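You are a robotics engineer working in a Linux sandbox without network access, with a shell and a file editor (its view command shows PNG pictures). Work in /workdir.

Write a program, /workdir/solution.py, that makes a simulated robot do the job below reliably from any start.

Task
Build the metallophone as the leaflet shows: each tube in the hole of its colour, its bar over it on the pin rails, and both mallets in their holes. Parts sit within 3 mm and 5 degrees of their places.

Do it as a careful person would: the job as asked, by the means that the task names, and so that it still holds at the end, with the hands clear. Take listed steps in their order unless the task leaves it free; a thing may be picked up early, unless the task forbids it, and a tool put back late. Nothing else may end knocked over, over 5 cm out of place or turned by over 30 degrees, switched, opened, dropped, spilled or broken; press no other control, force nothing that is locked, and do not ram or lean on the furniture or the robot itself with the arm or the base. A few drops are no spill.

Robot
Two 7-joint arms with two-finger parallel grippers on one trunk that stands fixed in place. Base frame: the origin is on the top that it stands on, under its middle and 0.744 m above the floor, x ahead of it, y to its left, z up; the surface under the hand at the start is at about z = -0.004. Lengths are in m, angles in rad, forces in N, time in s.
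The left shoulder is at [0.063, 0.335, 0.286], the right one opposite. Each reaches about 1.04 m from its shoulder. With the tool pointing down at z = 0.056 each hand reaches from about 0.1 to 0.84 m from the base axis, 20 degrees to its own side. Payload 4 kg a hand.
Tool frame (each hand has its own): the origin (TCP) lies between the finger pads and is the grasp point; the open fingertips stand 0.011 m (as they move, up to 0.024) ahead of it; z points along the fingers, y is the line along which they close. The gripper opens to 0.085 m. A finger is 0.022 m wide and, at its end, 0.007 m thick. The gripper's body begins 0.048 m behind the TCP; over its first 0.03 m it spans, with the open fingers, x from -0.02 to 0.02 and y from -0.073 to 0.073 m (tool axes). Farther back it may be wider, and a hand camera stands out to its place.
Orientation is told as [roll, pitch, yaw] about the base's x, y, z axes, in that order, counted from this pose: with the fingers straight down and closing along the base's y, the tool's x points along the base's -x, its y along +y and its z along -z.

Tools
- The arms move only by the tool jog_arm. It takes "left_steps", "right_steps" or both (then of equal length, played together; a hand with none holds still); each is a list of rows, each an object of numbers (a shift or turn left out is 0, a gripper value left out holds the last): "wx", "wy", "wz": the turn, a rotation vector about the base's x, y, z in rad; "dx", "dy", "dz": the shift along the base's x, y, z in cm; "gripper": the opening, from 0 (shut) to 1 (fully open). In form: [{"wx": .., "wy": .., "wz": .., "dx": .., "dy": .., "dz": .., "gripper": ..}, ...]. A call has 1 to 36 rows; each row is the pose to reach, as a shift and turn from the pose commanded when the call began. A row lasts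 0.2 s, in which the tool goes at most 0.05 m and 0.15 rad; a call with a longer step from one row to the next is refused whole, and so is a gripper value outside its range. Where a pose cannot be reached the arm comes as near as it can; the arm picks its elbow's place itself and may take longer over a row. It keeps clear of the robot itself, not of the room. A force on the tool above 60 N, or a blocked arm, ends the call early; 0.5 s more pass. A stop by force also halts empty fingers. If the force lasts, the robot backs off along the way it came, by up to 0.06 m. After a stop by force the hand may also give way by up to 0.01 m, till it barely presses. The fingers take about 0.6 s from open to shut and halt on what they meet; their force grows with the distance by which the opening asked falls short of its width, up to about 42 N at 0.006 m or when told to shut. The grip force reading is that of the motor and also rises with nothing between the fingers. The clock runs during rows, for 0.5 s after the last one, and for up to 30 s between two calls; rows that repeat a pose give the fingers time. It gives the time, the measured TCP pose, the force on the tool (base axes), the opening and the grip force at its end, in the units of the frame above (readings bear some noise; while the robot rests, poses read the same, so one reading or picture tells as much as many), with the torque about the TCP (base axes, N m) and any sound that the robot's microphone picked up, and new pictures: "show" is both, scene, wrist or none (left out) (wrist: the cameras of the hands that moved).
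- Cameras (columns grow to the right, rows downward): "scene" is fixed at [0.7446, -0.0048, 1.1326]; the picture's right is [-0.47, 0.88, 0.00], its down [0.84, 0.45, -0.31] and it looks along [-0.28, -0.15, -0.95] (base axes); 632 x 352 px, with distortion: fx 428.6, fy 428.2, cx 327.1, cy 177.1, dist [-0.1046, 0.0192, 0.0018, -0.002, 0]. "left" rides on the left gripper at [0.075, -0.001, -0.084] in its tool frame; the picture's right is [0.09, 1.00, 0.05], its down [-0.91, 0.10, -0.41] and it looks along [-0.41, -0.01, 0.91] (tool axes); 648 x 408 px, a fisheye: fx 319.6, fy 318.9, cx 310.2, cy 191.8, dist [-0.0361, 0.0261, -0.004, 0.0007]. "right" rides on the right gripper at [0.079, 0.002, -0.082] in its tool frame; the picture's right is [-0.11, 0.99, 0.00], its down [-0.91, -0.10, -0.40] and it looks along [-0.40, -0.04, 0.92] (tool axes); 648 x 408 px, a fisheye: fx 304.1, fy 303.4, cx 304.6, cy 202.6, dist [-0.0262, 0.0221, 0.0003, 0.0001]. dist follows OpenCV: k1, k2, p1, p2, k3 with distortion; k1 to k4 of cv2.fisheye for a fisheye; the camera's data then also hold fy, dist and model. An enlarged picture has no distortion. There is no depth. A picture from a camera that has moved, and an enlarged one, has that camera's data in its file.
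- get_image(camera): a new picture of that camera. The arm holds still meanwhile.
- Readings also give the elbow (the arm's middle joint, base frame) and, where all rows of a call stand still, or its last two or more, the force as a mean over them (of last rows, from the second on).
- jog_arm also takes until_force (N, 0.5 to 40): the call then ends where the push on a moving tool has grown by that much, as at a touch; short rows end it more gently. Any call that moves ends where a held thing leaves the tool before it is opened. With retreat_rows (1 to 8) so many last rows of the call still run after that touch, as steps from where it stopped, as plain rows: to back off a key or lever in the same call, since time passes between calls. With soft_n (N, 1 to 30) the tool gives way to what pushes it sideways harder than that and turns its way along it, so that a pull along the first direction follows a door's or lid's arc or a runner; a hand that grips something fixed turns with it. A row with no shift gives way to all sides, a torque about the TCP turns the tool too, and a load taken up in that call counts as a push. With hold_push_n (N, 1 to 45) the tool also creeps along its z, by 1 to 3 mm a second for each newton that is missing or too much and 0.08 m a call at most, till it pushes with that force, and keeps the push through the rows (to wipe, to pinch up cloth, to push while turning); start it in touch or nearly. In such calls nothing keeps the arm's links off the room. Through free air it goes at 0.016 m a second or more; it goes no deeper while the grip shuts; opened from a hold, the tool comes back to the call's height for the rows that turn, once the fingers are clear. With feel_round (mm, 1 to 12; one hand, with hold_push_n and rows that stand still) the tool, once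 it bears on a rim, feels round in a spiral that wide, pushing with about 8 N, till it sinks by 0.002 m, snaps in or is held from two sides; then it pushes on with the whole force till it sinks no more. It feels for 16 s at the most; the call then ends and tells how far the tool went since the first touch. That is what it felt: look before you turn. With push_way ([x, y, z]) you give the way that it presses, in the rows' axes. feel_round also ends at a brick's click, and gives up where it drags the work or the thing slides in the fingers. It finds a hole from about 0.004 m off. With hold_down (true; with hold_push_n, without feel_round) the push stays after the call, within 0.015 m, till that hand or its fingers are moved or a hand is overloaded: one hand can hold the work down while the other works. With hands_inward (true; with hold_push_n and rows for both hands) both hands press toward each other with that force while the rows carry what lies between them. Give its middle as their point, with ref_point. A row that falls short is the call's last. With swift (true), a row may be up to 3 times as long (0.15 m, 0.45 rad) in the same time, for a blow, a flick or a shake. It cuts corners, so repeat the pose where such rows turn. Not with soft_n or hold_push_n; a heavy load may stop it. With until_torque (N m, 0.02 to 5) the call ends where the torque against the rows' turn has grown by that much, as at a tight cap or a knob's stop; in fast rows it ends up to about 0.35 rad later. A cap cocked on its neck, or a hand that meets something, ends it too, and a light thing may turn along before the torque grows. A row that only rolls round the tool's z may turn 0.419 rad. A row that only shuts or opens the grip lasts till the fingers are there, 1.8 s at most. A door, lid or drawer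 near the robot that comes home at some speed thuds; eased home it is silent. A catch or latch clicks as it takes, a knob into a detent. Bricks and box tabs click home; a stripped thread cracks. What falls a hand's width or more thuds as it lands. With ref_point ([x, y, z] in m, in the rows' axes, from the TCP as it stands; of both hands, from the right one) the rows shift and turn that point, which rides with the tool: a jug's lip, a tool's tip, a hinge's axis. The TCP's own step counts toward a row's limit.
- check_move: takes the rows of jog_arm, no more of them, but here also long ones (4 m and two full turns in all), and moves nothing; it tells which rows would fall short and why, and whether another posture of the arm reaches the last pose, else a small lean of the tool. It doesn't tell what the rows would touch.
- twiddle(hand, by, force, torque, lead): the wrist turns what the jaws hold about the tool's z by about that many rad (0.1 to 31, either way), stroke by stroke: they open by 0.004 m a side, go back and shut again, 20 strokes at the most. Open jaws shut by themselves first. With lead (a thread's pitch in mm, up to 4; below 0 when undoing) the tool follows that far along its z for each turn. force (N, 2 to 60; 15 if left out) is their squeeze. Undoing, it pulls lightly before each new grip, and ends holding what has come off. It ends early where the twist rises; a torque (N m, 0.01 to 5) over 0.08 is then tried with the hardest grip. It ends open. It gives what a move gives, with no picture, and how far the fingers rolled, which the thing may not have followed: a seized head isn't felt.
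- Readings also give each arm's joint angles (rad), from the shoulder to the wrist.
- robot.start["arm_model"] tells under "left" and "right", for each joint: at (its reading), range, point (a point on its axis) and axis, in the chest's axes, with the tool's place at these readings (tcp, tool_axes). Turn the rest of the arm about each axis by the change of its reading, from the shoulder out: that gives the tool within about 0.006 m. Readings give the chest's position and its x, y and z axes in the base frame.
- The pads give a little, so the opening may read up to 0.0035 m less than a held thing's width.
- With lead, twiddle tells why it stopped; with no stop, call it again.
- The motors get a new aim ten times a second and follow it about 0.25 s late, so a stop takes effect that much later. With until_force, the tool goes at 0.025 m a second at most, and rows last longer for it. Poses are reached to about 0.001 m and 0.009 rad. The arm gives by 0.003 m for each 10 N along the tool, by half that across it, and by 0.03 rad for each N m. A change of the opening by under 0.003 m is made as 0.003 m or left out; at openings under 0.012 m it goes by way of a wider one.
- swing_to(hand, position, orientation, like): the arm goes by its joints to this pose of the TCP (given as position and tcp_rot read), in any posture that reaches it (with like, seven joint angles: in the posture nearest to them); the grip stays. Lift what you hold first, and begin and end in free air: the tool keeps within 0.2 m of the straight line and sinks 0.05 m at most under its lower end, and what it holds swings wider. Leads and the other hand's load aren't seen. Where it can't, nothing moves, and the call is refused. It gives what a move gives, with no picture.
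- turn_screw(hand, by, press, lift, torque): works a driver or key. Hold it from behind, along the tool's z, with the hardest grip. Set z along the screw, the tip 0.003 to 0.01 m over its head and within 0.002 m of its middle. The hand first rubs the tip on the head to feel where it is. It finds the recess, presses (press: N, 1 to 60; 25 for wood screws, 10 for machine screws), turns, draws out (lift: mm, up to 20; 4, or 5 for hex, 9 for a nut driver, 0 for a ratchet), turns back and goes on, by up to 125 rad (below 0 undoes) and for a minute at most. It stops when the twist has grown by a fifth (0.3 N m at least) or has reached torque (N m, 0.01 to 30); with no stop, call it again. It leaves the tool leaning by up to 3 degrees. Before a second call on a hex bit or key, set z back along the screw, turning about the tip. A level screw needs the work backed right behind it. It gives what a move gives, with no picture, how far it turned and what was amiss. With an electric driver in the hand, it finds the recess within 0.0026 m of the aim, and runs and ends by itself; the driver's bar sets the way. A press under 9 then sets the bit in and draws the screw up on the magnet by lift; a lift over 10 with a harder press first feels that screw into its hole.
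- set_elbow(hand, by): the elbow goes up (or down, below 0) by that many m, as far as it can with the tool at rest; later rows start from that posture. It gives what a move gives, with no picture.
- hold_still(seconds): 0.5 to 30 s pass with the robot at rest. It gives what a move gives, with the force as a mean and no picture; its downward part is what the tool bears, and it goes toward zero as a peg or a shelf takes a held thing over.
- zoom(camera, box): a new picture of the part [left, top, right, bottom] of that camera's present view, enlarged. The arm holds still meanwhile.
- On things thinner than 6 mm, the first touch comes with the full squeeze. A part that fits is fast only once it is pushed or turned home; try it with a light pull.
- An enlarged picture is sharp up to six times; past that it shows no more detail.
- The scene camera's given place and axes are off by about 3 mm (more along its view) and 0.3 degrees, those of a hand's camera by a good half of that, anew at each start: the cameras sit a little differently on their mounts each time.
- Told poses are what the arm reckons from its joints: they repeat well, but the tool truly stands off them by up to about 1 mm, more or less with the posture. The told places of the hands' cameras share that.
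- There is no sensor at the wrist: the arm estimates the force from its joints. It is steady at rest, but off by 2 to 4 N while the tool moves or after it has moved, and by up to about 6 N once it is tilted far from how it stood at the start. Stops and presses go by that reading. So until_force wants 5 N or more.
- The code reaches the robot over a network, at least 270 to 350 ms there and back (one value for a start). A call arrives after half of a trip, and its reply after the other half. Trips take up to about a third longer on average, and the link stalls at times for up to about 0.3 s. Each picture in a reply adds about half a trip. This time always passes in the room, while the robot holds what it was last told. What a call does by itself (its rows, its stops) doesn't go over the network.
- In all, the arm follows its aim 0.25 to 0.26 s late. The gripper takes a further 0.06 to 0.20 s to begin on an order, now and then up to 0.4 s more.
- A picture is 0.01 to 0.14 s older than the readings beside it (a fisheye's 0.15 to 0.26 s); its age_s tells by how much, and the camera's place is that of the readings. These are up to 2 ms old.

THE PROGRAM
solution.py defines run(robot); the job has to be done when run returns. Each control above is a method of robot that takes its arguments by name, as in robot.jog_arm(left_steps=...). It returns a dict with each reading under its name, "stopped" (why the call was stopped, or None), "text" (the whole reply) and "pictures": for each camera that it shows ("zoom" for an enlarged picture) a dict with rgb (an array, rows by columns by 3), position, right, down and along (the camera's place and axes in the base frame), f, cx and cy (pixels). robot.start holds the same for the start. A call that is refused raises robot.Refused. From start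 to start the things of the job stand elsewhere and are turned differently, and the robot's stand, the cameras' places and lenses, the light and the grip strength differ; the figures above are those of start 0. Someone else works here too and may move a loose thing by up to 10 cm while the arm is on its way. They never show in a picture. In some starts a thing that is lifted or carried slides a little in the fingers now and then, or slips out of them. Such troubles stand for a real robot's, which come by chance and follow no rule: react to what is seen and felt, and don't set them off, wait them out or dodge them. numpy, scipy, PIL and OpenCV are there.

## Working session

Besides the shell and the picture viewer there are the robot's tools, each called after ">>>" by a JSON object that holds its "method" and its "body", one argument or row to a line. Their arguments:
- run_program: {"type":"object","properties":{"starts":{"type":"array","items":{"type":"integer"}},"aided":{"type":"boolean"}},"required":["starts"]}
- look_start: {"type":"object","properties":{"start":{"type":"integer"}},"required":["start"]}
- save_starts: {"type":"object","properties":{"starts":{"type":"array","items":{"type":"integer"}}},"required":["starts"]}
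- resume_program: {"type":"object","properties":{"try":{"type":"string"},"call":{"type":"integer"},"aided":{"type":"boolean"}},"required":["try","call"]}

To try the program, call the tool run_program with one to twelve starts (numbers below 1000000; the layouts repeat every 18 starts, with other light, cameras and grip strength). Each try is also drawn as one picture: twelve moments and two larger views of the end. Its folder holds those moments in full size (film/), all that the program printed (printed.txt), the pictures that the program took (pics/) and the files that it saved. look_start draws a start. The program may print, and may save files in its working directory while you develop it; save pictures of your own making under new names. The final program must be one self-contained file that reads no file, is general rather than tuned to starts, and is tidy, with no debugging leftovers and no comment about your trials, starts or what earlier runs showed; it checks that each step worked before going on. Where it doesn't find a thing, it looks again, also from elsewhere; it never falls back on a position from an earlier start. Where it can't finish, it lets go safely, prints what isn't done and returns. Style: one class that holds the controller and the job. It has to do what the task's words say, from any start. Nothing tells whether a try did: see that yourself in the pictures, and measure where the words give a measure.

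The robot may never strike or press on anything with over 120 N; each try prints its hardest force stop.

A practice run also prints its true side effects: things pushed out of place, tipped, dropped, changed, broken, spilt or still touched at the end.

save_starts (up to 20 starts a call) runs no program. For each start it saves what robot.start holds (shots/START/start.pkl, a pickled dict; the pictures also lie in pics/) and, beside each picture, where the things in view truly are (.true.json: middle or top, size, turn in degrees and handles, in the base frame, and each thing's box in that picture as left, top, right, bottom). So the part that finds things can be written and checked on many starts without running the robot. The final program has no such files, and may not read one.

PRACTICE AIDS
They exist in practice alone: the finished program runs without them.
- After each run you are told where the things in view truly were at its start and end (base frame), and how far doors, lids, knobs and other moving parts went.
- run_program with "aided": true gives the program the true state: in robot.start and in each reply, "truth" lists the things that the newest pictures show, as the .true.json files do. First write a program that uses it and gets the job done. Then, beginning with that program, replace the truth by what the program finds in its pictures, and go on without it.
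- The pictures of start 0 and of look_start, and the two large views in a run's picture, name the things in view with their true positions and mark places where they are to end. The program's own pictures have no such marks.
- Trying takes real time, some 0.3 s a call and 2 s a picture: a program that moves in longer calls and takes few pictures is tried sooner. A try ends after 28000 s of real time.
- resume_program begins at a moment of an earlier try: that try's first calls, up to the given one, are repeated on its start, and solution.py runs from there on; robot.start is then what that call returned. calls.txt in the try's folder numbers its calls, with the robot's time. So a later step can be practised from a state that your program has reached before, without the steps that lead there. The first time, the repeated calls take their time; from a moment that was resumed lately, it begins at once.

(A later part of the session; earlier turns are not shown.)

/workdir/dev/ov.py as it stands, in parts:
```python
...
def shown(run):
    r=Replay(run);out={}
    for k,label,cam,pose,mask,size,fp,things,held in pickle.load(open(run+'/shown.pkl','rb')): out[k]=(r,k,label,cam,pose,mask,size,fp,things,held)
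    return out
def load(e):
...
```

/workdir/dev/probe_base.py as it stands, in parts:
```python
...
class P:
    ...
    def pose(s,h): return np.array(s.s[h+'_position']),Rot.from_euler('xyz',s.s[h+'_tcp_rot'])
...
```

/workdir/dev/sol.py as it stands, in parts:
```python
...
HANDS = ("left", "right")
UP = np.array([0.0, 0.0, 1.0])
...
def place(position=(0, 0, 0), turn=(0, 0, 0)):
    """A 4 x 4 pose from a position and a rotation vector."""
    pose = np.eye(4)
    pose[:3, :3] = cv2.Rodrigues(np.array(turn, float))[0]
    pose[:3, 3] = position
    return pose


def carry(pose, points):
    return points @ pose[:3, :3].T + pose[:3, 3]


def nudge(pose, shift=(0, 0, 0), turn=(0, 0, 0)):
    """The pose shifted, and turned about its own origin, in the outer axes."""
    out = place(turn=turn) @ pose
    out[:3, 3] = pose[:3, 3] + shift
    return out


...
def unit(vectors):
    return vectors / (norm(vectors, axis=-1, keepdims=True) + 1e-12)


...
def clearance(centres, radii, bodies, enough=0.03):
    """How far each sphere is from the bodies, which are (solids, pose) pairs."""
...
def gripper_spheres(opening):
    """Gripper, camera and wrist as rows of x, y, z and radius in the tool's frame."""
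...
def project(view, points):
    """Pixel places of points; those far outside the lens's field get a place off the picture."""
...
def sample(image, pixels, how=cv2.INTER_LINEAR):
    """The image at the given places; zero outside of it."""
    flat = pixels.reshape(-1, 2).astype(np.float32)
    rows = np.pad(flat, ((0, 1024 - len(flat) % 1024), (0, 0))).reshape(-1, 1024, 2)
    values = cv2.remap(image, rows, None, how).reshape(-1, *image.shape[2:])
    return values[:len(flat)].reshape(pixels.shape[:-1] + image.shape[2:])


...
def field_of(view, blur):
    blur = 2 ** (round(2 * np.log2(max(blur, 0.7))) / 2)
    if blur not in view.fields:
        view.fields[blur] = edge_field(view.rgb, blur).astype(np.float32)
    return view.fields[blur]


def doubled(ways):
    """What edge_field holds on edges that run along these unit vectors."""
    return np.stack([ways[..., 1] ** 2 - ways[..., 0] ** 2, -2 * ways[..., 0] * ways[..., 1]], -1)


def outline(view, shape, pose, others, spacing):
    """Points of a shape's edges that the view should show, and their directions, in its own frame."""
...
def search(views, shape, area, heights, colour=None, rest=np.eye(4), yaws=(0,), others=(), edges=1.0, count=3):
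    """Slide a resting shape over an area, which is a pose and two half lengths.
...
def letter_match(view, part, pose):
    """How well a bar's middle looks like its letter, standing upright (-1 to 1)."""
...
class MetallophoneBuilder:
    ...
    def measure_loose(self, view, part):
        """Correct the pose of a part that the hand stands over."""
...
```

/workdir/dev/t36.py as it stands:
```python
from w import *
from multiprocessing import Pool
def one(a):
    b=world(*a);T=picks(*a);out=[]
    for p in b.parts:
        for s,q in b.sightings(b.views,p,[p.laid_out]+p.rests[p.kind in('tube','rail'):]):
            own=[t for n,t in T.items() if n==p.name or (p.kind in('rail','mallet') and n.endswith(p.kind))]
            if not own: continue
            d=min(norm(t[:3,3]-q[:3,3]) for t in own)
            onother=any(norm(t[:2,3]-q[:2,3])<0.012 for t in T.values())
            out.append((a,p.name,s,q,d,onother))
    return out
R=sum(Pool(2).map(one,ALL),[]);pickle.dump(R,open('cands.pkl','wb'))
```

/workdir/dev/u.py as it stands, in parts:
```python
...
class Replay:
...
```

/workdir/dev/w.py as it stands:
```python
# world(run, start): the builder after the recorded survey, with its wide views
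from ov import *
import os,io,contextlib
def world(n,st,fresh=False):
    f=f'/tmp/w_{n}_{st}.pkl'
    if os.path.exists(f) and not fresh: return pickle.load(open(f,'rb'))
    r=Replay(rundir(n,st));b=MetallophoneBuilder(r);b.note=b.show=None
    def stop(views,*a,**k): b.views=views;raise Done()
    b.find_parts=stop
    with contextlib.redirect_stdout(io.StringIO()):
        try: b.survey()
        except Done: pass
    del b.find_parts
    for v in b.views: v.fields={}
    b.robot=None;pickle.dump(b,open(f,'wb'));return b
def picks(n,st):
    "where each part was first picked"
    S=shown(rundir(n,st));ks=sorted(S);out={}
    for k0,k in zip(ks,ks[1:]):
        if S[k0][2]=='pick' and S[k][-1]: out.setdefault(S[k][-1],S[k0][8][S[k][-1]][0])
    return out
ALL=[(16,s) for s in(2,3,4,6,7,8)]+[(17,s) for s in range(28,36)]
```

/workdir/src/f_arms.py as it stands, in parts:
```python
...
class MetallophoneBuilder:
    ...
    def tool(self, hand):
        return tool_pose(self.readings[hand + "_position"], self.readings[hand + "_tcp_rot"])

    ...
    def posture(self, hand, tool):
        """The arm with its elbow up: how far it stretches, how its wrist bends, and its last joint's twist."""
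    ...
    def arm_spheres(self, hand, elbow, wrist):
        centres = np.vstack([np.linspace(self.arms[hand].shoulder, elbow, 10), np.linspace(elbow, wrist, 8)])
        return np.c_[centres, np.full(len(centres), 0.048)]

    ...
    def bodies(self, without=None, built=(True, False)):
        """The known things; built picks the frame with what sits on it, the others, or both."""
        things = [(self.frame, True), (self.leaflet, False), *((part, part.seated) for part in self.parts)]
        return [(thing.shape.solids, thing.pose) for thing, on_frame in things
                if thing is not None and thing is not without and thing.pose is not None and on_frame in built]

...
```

```bash
cd /tmp/bash_jobs.1000/056d088646f0; tail -5 stdout; tail -22 stderr | cut -c1-160; ls -la /tmp/w_*; free -m; nproc
```

```text
The above exception was the direct cause of the following exception:

Traceback (most recent call last):
  File "/workdir/dev/t36.py", line 13, in <module>
    R=sum(Pool(2).map(one,ALL),[]);pickle.dump(R,open('cands.pkl','wb'))
          ~~~~~~~~~~~^^^^^^^^^
AttributeError: 'MetallophoneBuilder' object has no attribute 'views'

real	10m0.186s
user	19m37.230s
sys	0m6.966s
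Traceback (most recent call last):
  File "/workdir/dev/t37.py", line 2, in <module>
    R=pickle.load(open('cands.pkl','rb'));F=[]
                  ~~~~^^^^^^^^^^^^^^^^^^
FileNotFoundError: [Errno 2] No such file or directory: 'cands.pkl'
-rw-r--r-- 1 agent agent 54306629 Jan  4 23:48 /tmp/w_17_28.pkl
-rw-r--r-- 1 agent agent 54322409 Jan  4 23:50 /tmp/w_17_29.pkl
-rw-r--r-- 1 agent agent 54306280 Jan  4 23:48 /tmp/w_17_30.pkl
-rw-r--r-- 1 agent agent 54301276 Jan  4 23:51 /tmp/w_17_31.pkl
-rw-r--r-- 1 agent agent 54314876 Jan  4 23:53 /tmp/w_17_32.pkl
-rw-r--r-- 1 agent agent 54314871 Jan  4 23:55 /tmp/w_17_33.pkl
-rw-r--r-- 1 agent agent 54301860 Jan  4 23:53 /tmp/w_17_34.pkl
-rw-r--r-- 1 agent agent 54301284 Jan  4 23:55 /tmp/w_17_35.pkl
               total        used        free      shared  buff/cache   available
Mem:            3984         351        3114          13         758        3633
Swap:              0           0           0
2
```

```bash
cd /workdir/dev && sed -i 's/^ALL=.*/ALL=[(17,s) for s in range(28,36)]/' w.py && sed -i "s/\[p.laid_out\]+p.rests\[p.kind in('tube','rail'):\]/[p.laid_out]+p.rests[p.kind in('tube','rail'):]*(p.kind!='tube' or p.name[0] in 'oy')/" t36.py && (time timeout 560 python3 t36.py) 2>&1 | tail -3
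```

```text
real	6m17.034s
user	12m6.362s
sys	0m19.212s
```

```bash
cd /workdir/dev && python3 t37.py
```

```text
tube 64 86
   T 28 green tube s 0.58 up 1 z 54 e 0.79 c 0.42 e8 0.80 l 0.00
   T 28 red tube s 0.59 up 1 z 74 e 0.76 c 0.46 e8 0.77 l 0.00
   T 33 red tube s 0.59 up 1 z 76 e 0.75 c 0.47 e8 0.77 l 0.00
   T 31 pink tube s 0.60 up 1 z 31 e 0.56 c 0.64 e8 0.61 l 0.00
   T 31 blue tube s 0.60 up 1 z 38 e 0.79 c 0.46 e8 0.79 l 0.00
   F 28 orange tube s 0.67 up 0 z 14 e 0.49 c 0.92 e8 0.47 l 0.00
   F 33 orange tube s 0.64 up 0 z 13 e 0.54 c 0.75 e8 0.53 l 0.00
   F 31 orange tube s 0.63 up 0 z 11 e 0.50 c 0.79 e8 0.48 l 0.00
   F 31 yellow tube s 0.62 up 0 z 11 e 0.46 c 0.85 e8 0.45 l 0.00
   F 34 orange tube s 0.62 up 0 z 13 e 0.44 c 0.86 e8 0.44 l 0.00
   F 35 yellow tube s 0.62 up 0 z 9 e 0.47 c 0.82 e8 0.47 l 0.00
rail 32 58
   T 30 first rail s 0.65 up 1 z 2 e 0.58 c 0.73 e8 0.50 l 0.00
   T 30 second rail s 0.65 up 1 z 2 e 0.58 c 0.73 e8 0.50 l 0.00
   T 30 first rail s 0.65 up 1 z 2 e 0.60 c 0.71 e8 0.53 l 0.00
   T 30 second rail s 0.65 up 1 z 2 e 0.60 c 0.71 e8 0.53 l 0.00
   T 35 first rail s 0.68 up 1 z 2 e 0.60 c 0.76 e8 0.56 l 0.00
   F 29 first rail s 0.48 up -0 z 2 e 0.29 c 0.82 e8 0.14 l 0.00
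   F 29 second rail s 0.48 up -0 z 2 e 0.29 c 0.82 e8 0.14 l 0.00
   F 29 first rail s 0.44 up 0 z 2 e 0.24 c 0.80 e8 0.09 l 0.00
   F 29 second rail s 0.44 up 0 z 2 e 0.24 c 0.80 e8 0.09 l 0.00
   F 30 first rail s 0.35 up -0 z 1 e 0.25 c 0.50 e8 0.16 l 0.00
   F 30 second rail s 0.35 up -0 z 1 e 0.25 c 0.50 e8 0.16 l 0.00
bar 63 168
   T 29 orange bar s 0.53 up 1 z 9 e 0.58 c 0.49 e8 0.54 l 0.65
   T 30 yellow bar s 0.55 up 1 z 8 e 0.76 c 0.39 e8 0.70 l 0.43
   T 30 pink bar s 0.59 up 1 z 8 e 0.78 c 0.44 e8 0.72 l 0.73
   T 29 yellow bar s 0.59 up 1 z 9 e 0.72 c 0.48 e8 0.68 l 0.48
   T 35 orange bar s 0.62 up 1 z 9 e 0.71 c 0.53 e8 0.65 l 0.75
   F 33 red bar s 0.65 up 1 z 13 e 0.54 c 0.78 e8 0.56 l 0.11
   F 28 orange bar s 0.58 up 1 z 14 e 0.40 c 0.84 e8 0.39 l 0.18
   F 35 yellow bar s 0.57 up 1 z 9 e 0.41 c 0.80 e8 0.44 l 0.10
   F 29 orange bar s 0.54 up 1 z 9 e 0.50 c 0.58 e8 0.37 l 0.20
   F 31 orange bar s 0.54 up 1 z 11 e 0.55 c 0.52 e8 0.38 l 0.23
   F 34 pink bar s 0.53 up 1 z 13 e 0.41 c 0.69 e8 0.41 l 0.15
[0.2636 0.3965 0.6604] [0.1999 0.5248 0.5987]
mallet 32 68
   T 30 first mallet s 0.55 up 1 z 182 e 0.41 c 0.74 e8 0.43 l 0.00
   T 30 second mallet s 0.55 up 1 z 182 e 0.41 c 0.74 e8 0.43 l 0.00
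   T 29 first mallet s 0.56 up 1 z 203 e 0.43 c 0.74 e8 0.43 l 0.00
   T 29 second mallet s 0.56 up 1 z 203 e 0.43 c 0.74 e8 0.43 l 0.00
   T 33 first mallet s 0.58 up 1 z 198 e 0.44 c 0.77 e8 0.46 l 0.00
   F 32 first mallet s 0.63 up 0 z 5 e 0.62 c 0.65 e8 0.59 l 0.00
   F 32 second mallet s 0.63 up 0 z 5 e 0.62 c 0.65 e8 0.59 l 0.00
   F 29 first mallet s 0.61 up 0 z 6 e 0.62 c 0.61 e8 0.64 l 0.00
   F 29 second mallet s 0.61 up 0 z 6 e 0.62 c 0.61 e8 0.64 l 0.00
   F 31 first mallet s 0.61 up 0 z 8 e 0.66 c 0.57 e8 0.62 l 0.00
   F 31 second mallet s 0.61 up 0 z 8 e 0.66 c 0.57 e8 0.62 l 0.00
```

```bash
cd /workdir/dev && cat > t38.py <<'EOF'
from w import *
from multiprocessing import Pool
F=pickle.load(open('cands2.pkl','rb'))
def sectors(views,shape,pose,others):
    tot=np.zeros(4);cnt=np.zeros(4)
    for view in views:
        pts,ways=outline(view,shape,pose,others,0.002)
        if len(pts)<8: continue
        size=norm(pose[:3,3]-view.pose[:3,3])/view.focal[0];trust=1/(1+(size/0.0015)**4)
        here,ahead=(project(view,carry(pose,a)) for a in(pts,pts+1e-4*ways))
        a=(sample(field_of(view,0.0004/size),here)*doubled(unit(ahead-here))).sum(1)
        long=abs(ways[:,np.argmax(np.ptp(np.vstack([o.points for o in shape.drawn]),axis=0))])
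        b=np.digitize(long,[0.2,0.95])
        tot+=np.bincount(b,a,4)*trust;cnt+=np.bincount(b,None,4)*trust
    return tot[:3]/(cnt[:3]+1e-9),tot.sum()/(cnt.sum()+1e-9)
def one(a):
    b=world(*a);P={p.name:p for p in b.parts};T=picks(*a);out=[]
    for n,t in T.items(): P[n].pose=t
    for f in F:
        if f[0]==a and f[2]>0.4:
            p=P[f[1]];true=f[4]<0.004 and abs(f[3][2,2])>.9
            others=[o for o in b.bodies(p) if not(true and norm(o[1][:3,3]-f[3][:3,3])<.01)]
            if true or (f[4]>0.015 and clearance(carry(f[3],p.skin*.6),0,b.bodies()).min()>0): out.append((f,true,*sectors(b.views,p.shape,f[3],others)))
    return out
R=sum(Pool(2).map(one,ALL),[])
for kind in('tube','rail','bar','mallet'):
    for t in(1,0):
        Q=sorted([r for r in R if r[0][1].endswith(kind) and r[1]==t and not r[0][1].startswith('second')],key=lambda r:r[3]*(1 if t else -1))
        for r in Q[:5]: print('FT'[t],r[0][0][1],r[0][1],'up %.0f e %.2f c %.2f l %.2f | %.2f'%(r[0][3][2,2],r[0][6],r[0][7],r[0][9],r[3]),r[2].round(2))
EOF
python3 t38.py; for k in tube rail bar mallet; do cat ../runs/017_*/printed.txt | grep -A1 -E "^[a-z]+ $k (left|right)" | grep '   pick' | awk '{print $2}' | sort -n | tr '\n' ' ' | cut -c1-60; done
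```

```text
T 31 pink tube up 1 e 0.56 c 0.64 l 0.00 | 0.60 [0.63 0.55 0.46]
T 32 pink tube up 1 e 0.53 c 0.69 l 0.00 | 0.61 [0.58 0.6  0.7 ]
T 29 yellow tube up 1 e 0.59 c 0.86 l 0.00 | 0.61 [0.61 0.62 0.62]
T 34 yellow tube up 1 e 0.62 c 0.89 l 0.00 | 0.63 [0.67 0.69 0.56]
T 30 yellow tube up 1 e 0.55 c 0.67 l 0.00 | 0.64 [0.61 0.6  0.7 ]
F 30 orange tube up 0 e 0.42 c 0.53 l 0.00 | 0.41 [0.24 0.26 0.62]
F 35 orange tube up 0 e 0.42 c 0.45 l 0.00 | 0.40 [0.17 0.2  0.84]
F 34 orange tube up 0 e 0.36 c 0.66 l 0.00 | 0.37 [0.25 0.11 0.52]
F 29 orange tube up 0 e 0.40 c 0.55 l 0.00 | 0.35 [ 0.23 -0.01  0.53]
F 31 orange tube up 0 e 0.41 c 0.56 l 0.00 | 0.35 [0.21 0.51 0.53]
T 34 first rail up 1 e 0.57 c 0.89 l 0.00 | 0.57 [0.36 0.4  0.64]
T 30 first rail up 1 e 0.58 c 0.73 l 0.00 | 0.59 [0.4  0.36 0.65]
T 29 first rail up 1 e 0.59 c 0.86 l 0.00 | 0.60 [0.43 0.42 0.65]
T 34 first rail up 1 e 0.60 c 0.85 l 0.00 | 0.61 [0.35 0.47 0.68]
T 28 first rail up 1 e 0.61 c 0.83 l 0.00 | 0.61 [0.44 0.46 0.67]
T 29 orange bar up 1 e 0.58 c 0.49 l 0.65 | 0.58 [0.51 0.51 0.6 ]
T 29 purple bar up 1 e 0.64 c 0.74 l 0.26 | 0.67 [0.67 0.59 0.67]
T 31 red bar up 1 e 0.62 c 0.82 l 0.72 | 0.67 [0.69 0.57 0.67]
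T 34 red bar up 1 e 0.66 c 0.65 l 0.72 | 0.67 [0.66 0.64 0.68]
T 33 green bar up 1 e 0.66 c 0.70 l 0.55 | 0.67 [0.64 0.7  0.68]
F 33 yellow bar up 1 e 0.67 c 0.62 l 0.43 | 0.66 [0.37 0.22 0.77]
F 32 teal bar up 1 e 0.55 c 0.59 l 0.50 | 0.58 [0.42 0.23 0.67]
F 34 red bar up 1 e 0.50 c 0.64 l 0.56 | 0.54 [0.34 0.21 0.63]
F 33 pink bar up 1 e 0.57 c 0.87 l 0.64 | 0.54 [0.35 0.12 0.66]
F 32 orange bar up 1 e 0.46 c 0.54 l 0.58 | 0.51 [0.32 0.31 0.58]
T 29 first mallet up 1 e 0.43 c 0.74 l 0.00 | 0.41 [0.68 0.6  0.35]
T 33 first mallet up 1 e 0.44 c 0.77 l 0.00 | 0.45 [0.74 0.62 0.38]
T 30 first mallet up 1 e 0.41 c 0.74 l 0.00 | 0.46 [0.78 0.79 0.37]
T 31 first mallet up 1 e 0.50 c 0.84 l 0.00 | 0.48 [0.5  0.4  0.48]
T 30 first mallet up 1 e 0.50 c 0.68 l 0.00 | 0.50 [0.73 0.58 0.46]
F 34 first mallet up 0 e 0.37 c 0.64 l 0.00 | 0.36 [-0.01  0.08  0.43]
F 28 first mallet up 0 e 0.35 c 0.60 l 0.00 | 0.35 [0.03 0.07 0.43]
F 34 first mallet up 0 e 0.36 c 0.62 l 0.00 | 0.35 [0.01 0.06 0.43]
F 34 first mallet up 0 e 0.35 c 0.67 l 0.00 | 0.35 [0.03 0.11 0.41]
F 34 first mallet up 0 e 0.35 c 0.66 l 0.00 | 0.34 [0.02 0.09 0.41]
0.50 0.53 0.54 0.54 0.55 0.56 0.58 0.58 0.59 0.61 0.62 0.63 
0.68 0.72 0.73 0.75 0.76 0.77 0.78 0.78 0.78 0.78 0.79 0.80 
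0.51 0.54 0.55 0.55 0.56 0.56 0.57 0.61 0.66 0.66 0.67 0.68 
0.55 0.56 0.58 0.60 0.62 0.65 0.65 0.65 0.68 0.68 0.70 0.72 
```

```bash
cd /workdir/dev && sed -n '/^blue bar right/,/^purple bar/p' ../runs/017_start35/printed.txt | grep -E 'frame|follow|mishap' | cut -c1-100 | head -16; cat ../runs/017_*/printed.txt | grep '   frame' | awk '{print $2}' | sort -n | head -40 | tr '\n' ' '; k=$(sed -n '/^blue bar right/,/^purple bar/p' ../runs/017_start35/printed.txt | grep mishap | head -1 | awk '{print $4-5}'); python3 ov.py 17 35 $k 1 560
```

```text
   frame 0.68 [-0.3, -0.1, -0.4] [0, -1, 3]
   frame 0.32 [1.2, 1.7, 0.3] [0, 0, -4]
   !! follow 0.57 [0.0, -0.3, 0.1] [0, 0, -3]
blue bar: the frame is no longer where it was seen
  !! mishap at 439
   frame 0.67 [0.2, 0.3, 0.0] [0, 0, 3]
   frame 0.22 [-1.9, 0.4, -1.0] [0, 0, 0]
   !! follow 0.56 [0.6, -0.2, 0.1] [0, 0, -3]
blue bar: the frame is no longer where it was seen
  !! mishap at 449
   frame 0.66 [-0.8, 0.2, -0.1] [0, 0, 1]
   frame 0.14 [-1.7, 0.4, -0.9] [0, -1, 0]
   !! follow 0.57 [0.8, -0.1, 0.0] [0, 0, -1]
blue bar: the frame is no longer where it was seen
  !! mishap at 461
   frame 0.71 [-0.5, 0.0, 0.0] [0, 0, 2]
0.14 0.22 0.31 0.32 0.32 0.32 0.32 0.33 0.33 0.33 0.33 0.34 0.34 0.34 0.34 0.34 0.35 0.35 0.37 0.38 0.38 0.39 0.42 0.44 0.46 0.47 0.47 0.47 0.48 0.48 0.48 0.49 0.49 0.50 0.52 0.53 0.53 0.54 0.54 0.55 
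```

View /workdir/v/s.png

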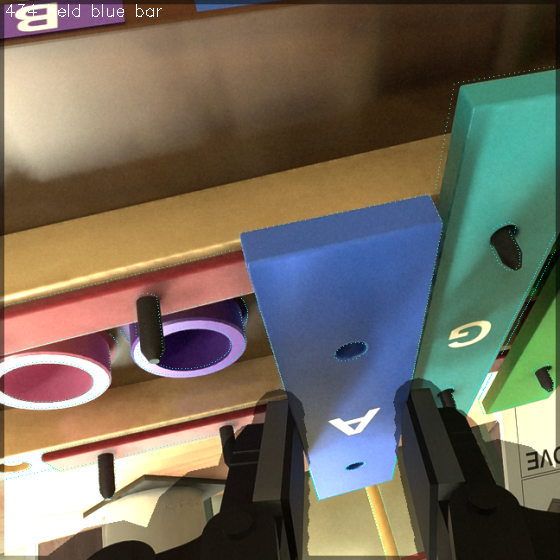

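```bash
cd /workdir/dev && cat > t39.py <<'EOF'
from ov import *
for run in sorted(glob.glob('/workdir/runs/01[67]_*')):
    S=shown(run);ks=sorted(S);o=[]
    for k0,k in zip(ks,ks[1:]):
        name=S[k][-1]
        if S[k0][2]=='pick' and name and name.endswith('bar'):
            r=[]
            for j in(k0,k):
                b,v,l=load(S[j]);p=b.P[name];b.note=b.show=lambda*a:0
                if j==k0: b.measure_loose(v,p)
                r+=[letter_match(v,p,q) for q in(p.pose,p.pose@place(turn=UP*np.pi))]
            up=p.pose[:3,0]@b.frame.pose[:3,1]
            if up<0 or r[0]<r[1]+.15 or r[2]<r[3]+.15: o.append(f'{p.letter}{"" if up>0 else " FLIP"} %.2f/%.2f %.2f/%.2f'%tuple(r))
    print(run[-7:],'; '.join(o))
EOF
python3 t39.py
```

```text
_start2 
_start3 
_start4 
_start6 
_start7 D 0.52/0.92 0.50/0.84
_start8 
start28 
start29 D 0.53/0.92 0.53/0.85
start30 
start31 
start32 G 0.65/0.50 0.56/0.44
start33 
start34 
start35 G 0.59/0.46 0.51/0.37
```

```bash
cd /workdir/dev && cat > t40.py <<'EOF'
import re
from ov import *
for run in sorted(glob.glob('/workdir/runs/01[67]_*')):
    L=pickle.load(open(run+'/log.pkl','rb'));b=MetallophoneBuilder(Record(start=Replay(run).start));ok=[]
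    for k,(n,a,r,_) in enumerate(L):
        if n=='check_move' and isinstance(r,dict):
            h=list(a)[0].split('_')[0];o=HANDS[h=='left'];T=[nudge(b.tool(h),np.array([w['dx'],w['dy'],w['dz']])/100,[w['wx'],w['wy'],w['wz']]) for w in a[h+'_steps']]
            sh=b.arms[o].shoulder;other=np.vstack([b.arm_spheres(o,b.readings[o+'_elbow'],b.posture(o,b.tool(o)).wrist)[:,:3],np.linspace(sh*[1,1,0],sh,8)])
            def dist(t):
                p=b.posture(h,t);own=np.vstack([b.arm_spheres(h,p.elbow,p.wrist)[:,:3],np.linspace(p.wrist,t[:3,3],10)]);g=gripper_spheres(.04)
                return norm(own[:,None]-other,axis=2).min(),(norm(carry(t,g[:,:3])[:,None]-other,axis=2)-g[:,3:]).min()
            D=np.array([dist(t) for t in T])
            if 'every row' in r['text']: ok.append(D.min(0))
            else:
                i=int(re.search(r'row (\d+)',r['text']).group(1))-1;print(run[-7:],k,h,re.search(r'\(row \d+: ([^;]*)',r['text']).group(1),i,len(T),D[i],T[i][:3,3],b.readings[o+'_elbow'])
        elif isinstance(r,dict): b.readings.update(r)
    if np.min(ok)<.15: print('   ok min',run[-7:],np.min(ok,0))
EOF
python3 t40.py; grep -c 'no route' ../runs/01[67]_*/printed.txt | grep -v ':0'
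```

```text
_start2 158 right the arm would meet the other arm 21 27 [0.0763 0.0116] [0.163  0.3182 0.4001] [0.1321, 0.359, 0.6992]
_start2 159 right the arm would meet the other arm 13 20 [0.1165 0.0637] [0.2206 0.2968 0.4001] [0.1321, 0.359, 0.6992]
_start2 160 right the arm would meet the other arm 22 27 [0.089  0.0267] [0.1611 0.3578 0.3626] [0.1321, 0.359, 0.6992]
   ok min _start3 [0.1363 0.0907]
   ok min _start4 [0.1376 0.0668]
   ok min _start6 [0.1674 0.1103]
   ok min start28 [0.19   0.1105]
start29 117 right the arm would meet the other arm 21 26 [0.1034 0.0642] [0.1682 0.2892 0.2146] [0.1191, 0.3831, 0.6991]
start29 145 right the arm would meet the other arm 19 24 [0.0864 0.0523] [0.2044 0.4626 0.1564] [0.1191, 0.3831, 0.6991]
   ok min start29 [0.1024 0.0517]
   ok min start30 [0.1871 0.1217]
   ok min start31 [0.1705 0.0984]
   ok min start32 [0.1708 0.1252]
   ok min start33 [0.1919 0.1164]
   ok min start34 [0.1851 0.1122]
../runs/016_start2/printed.txt:2
```

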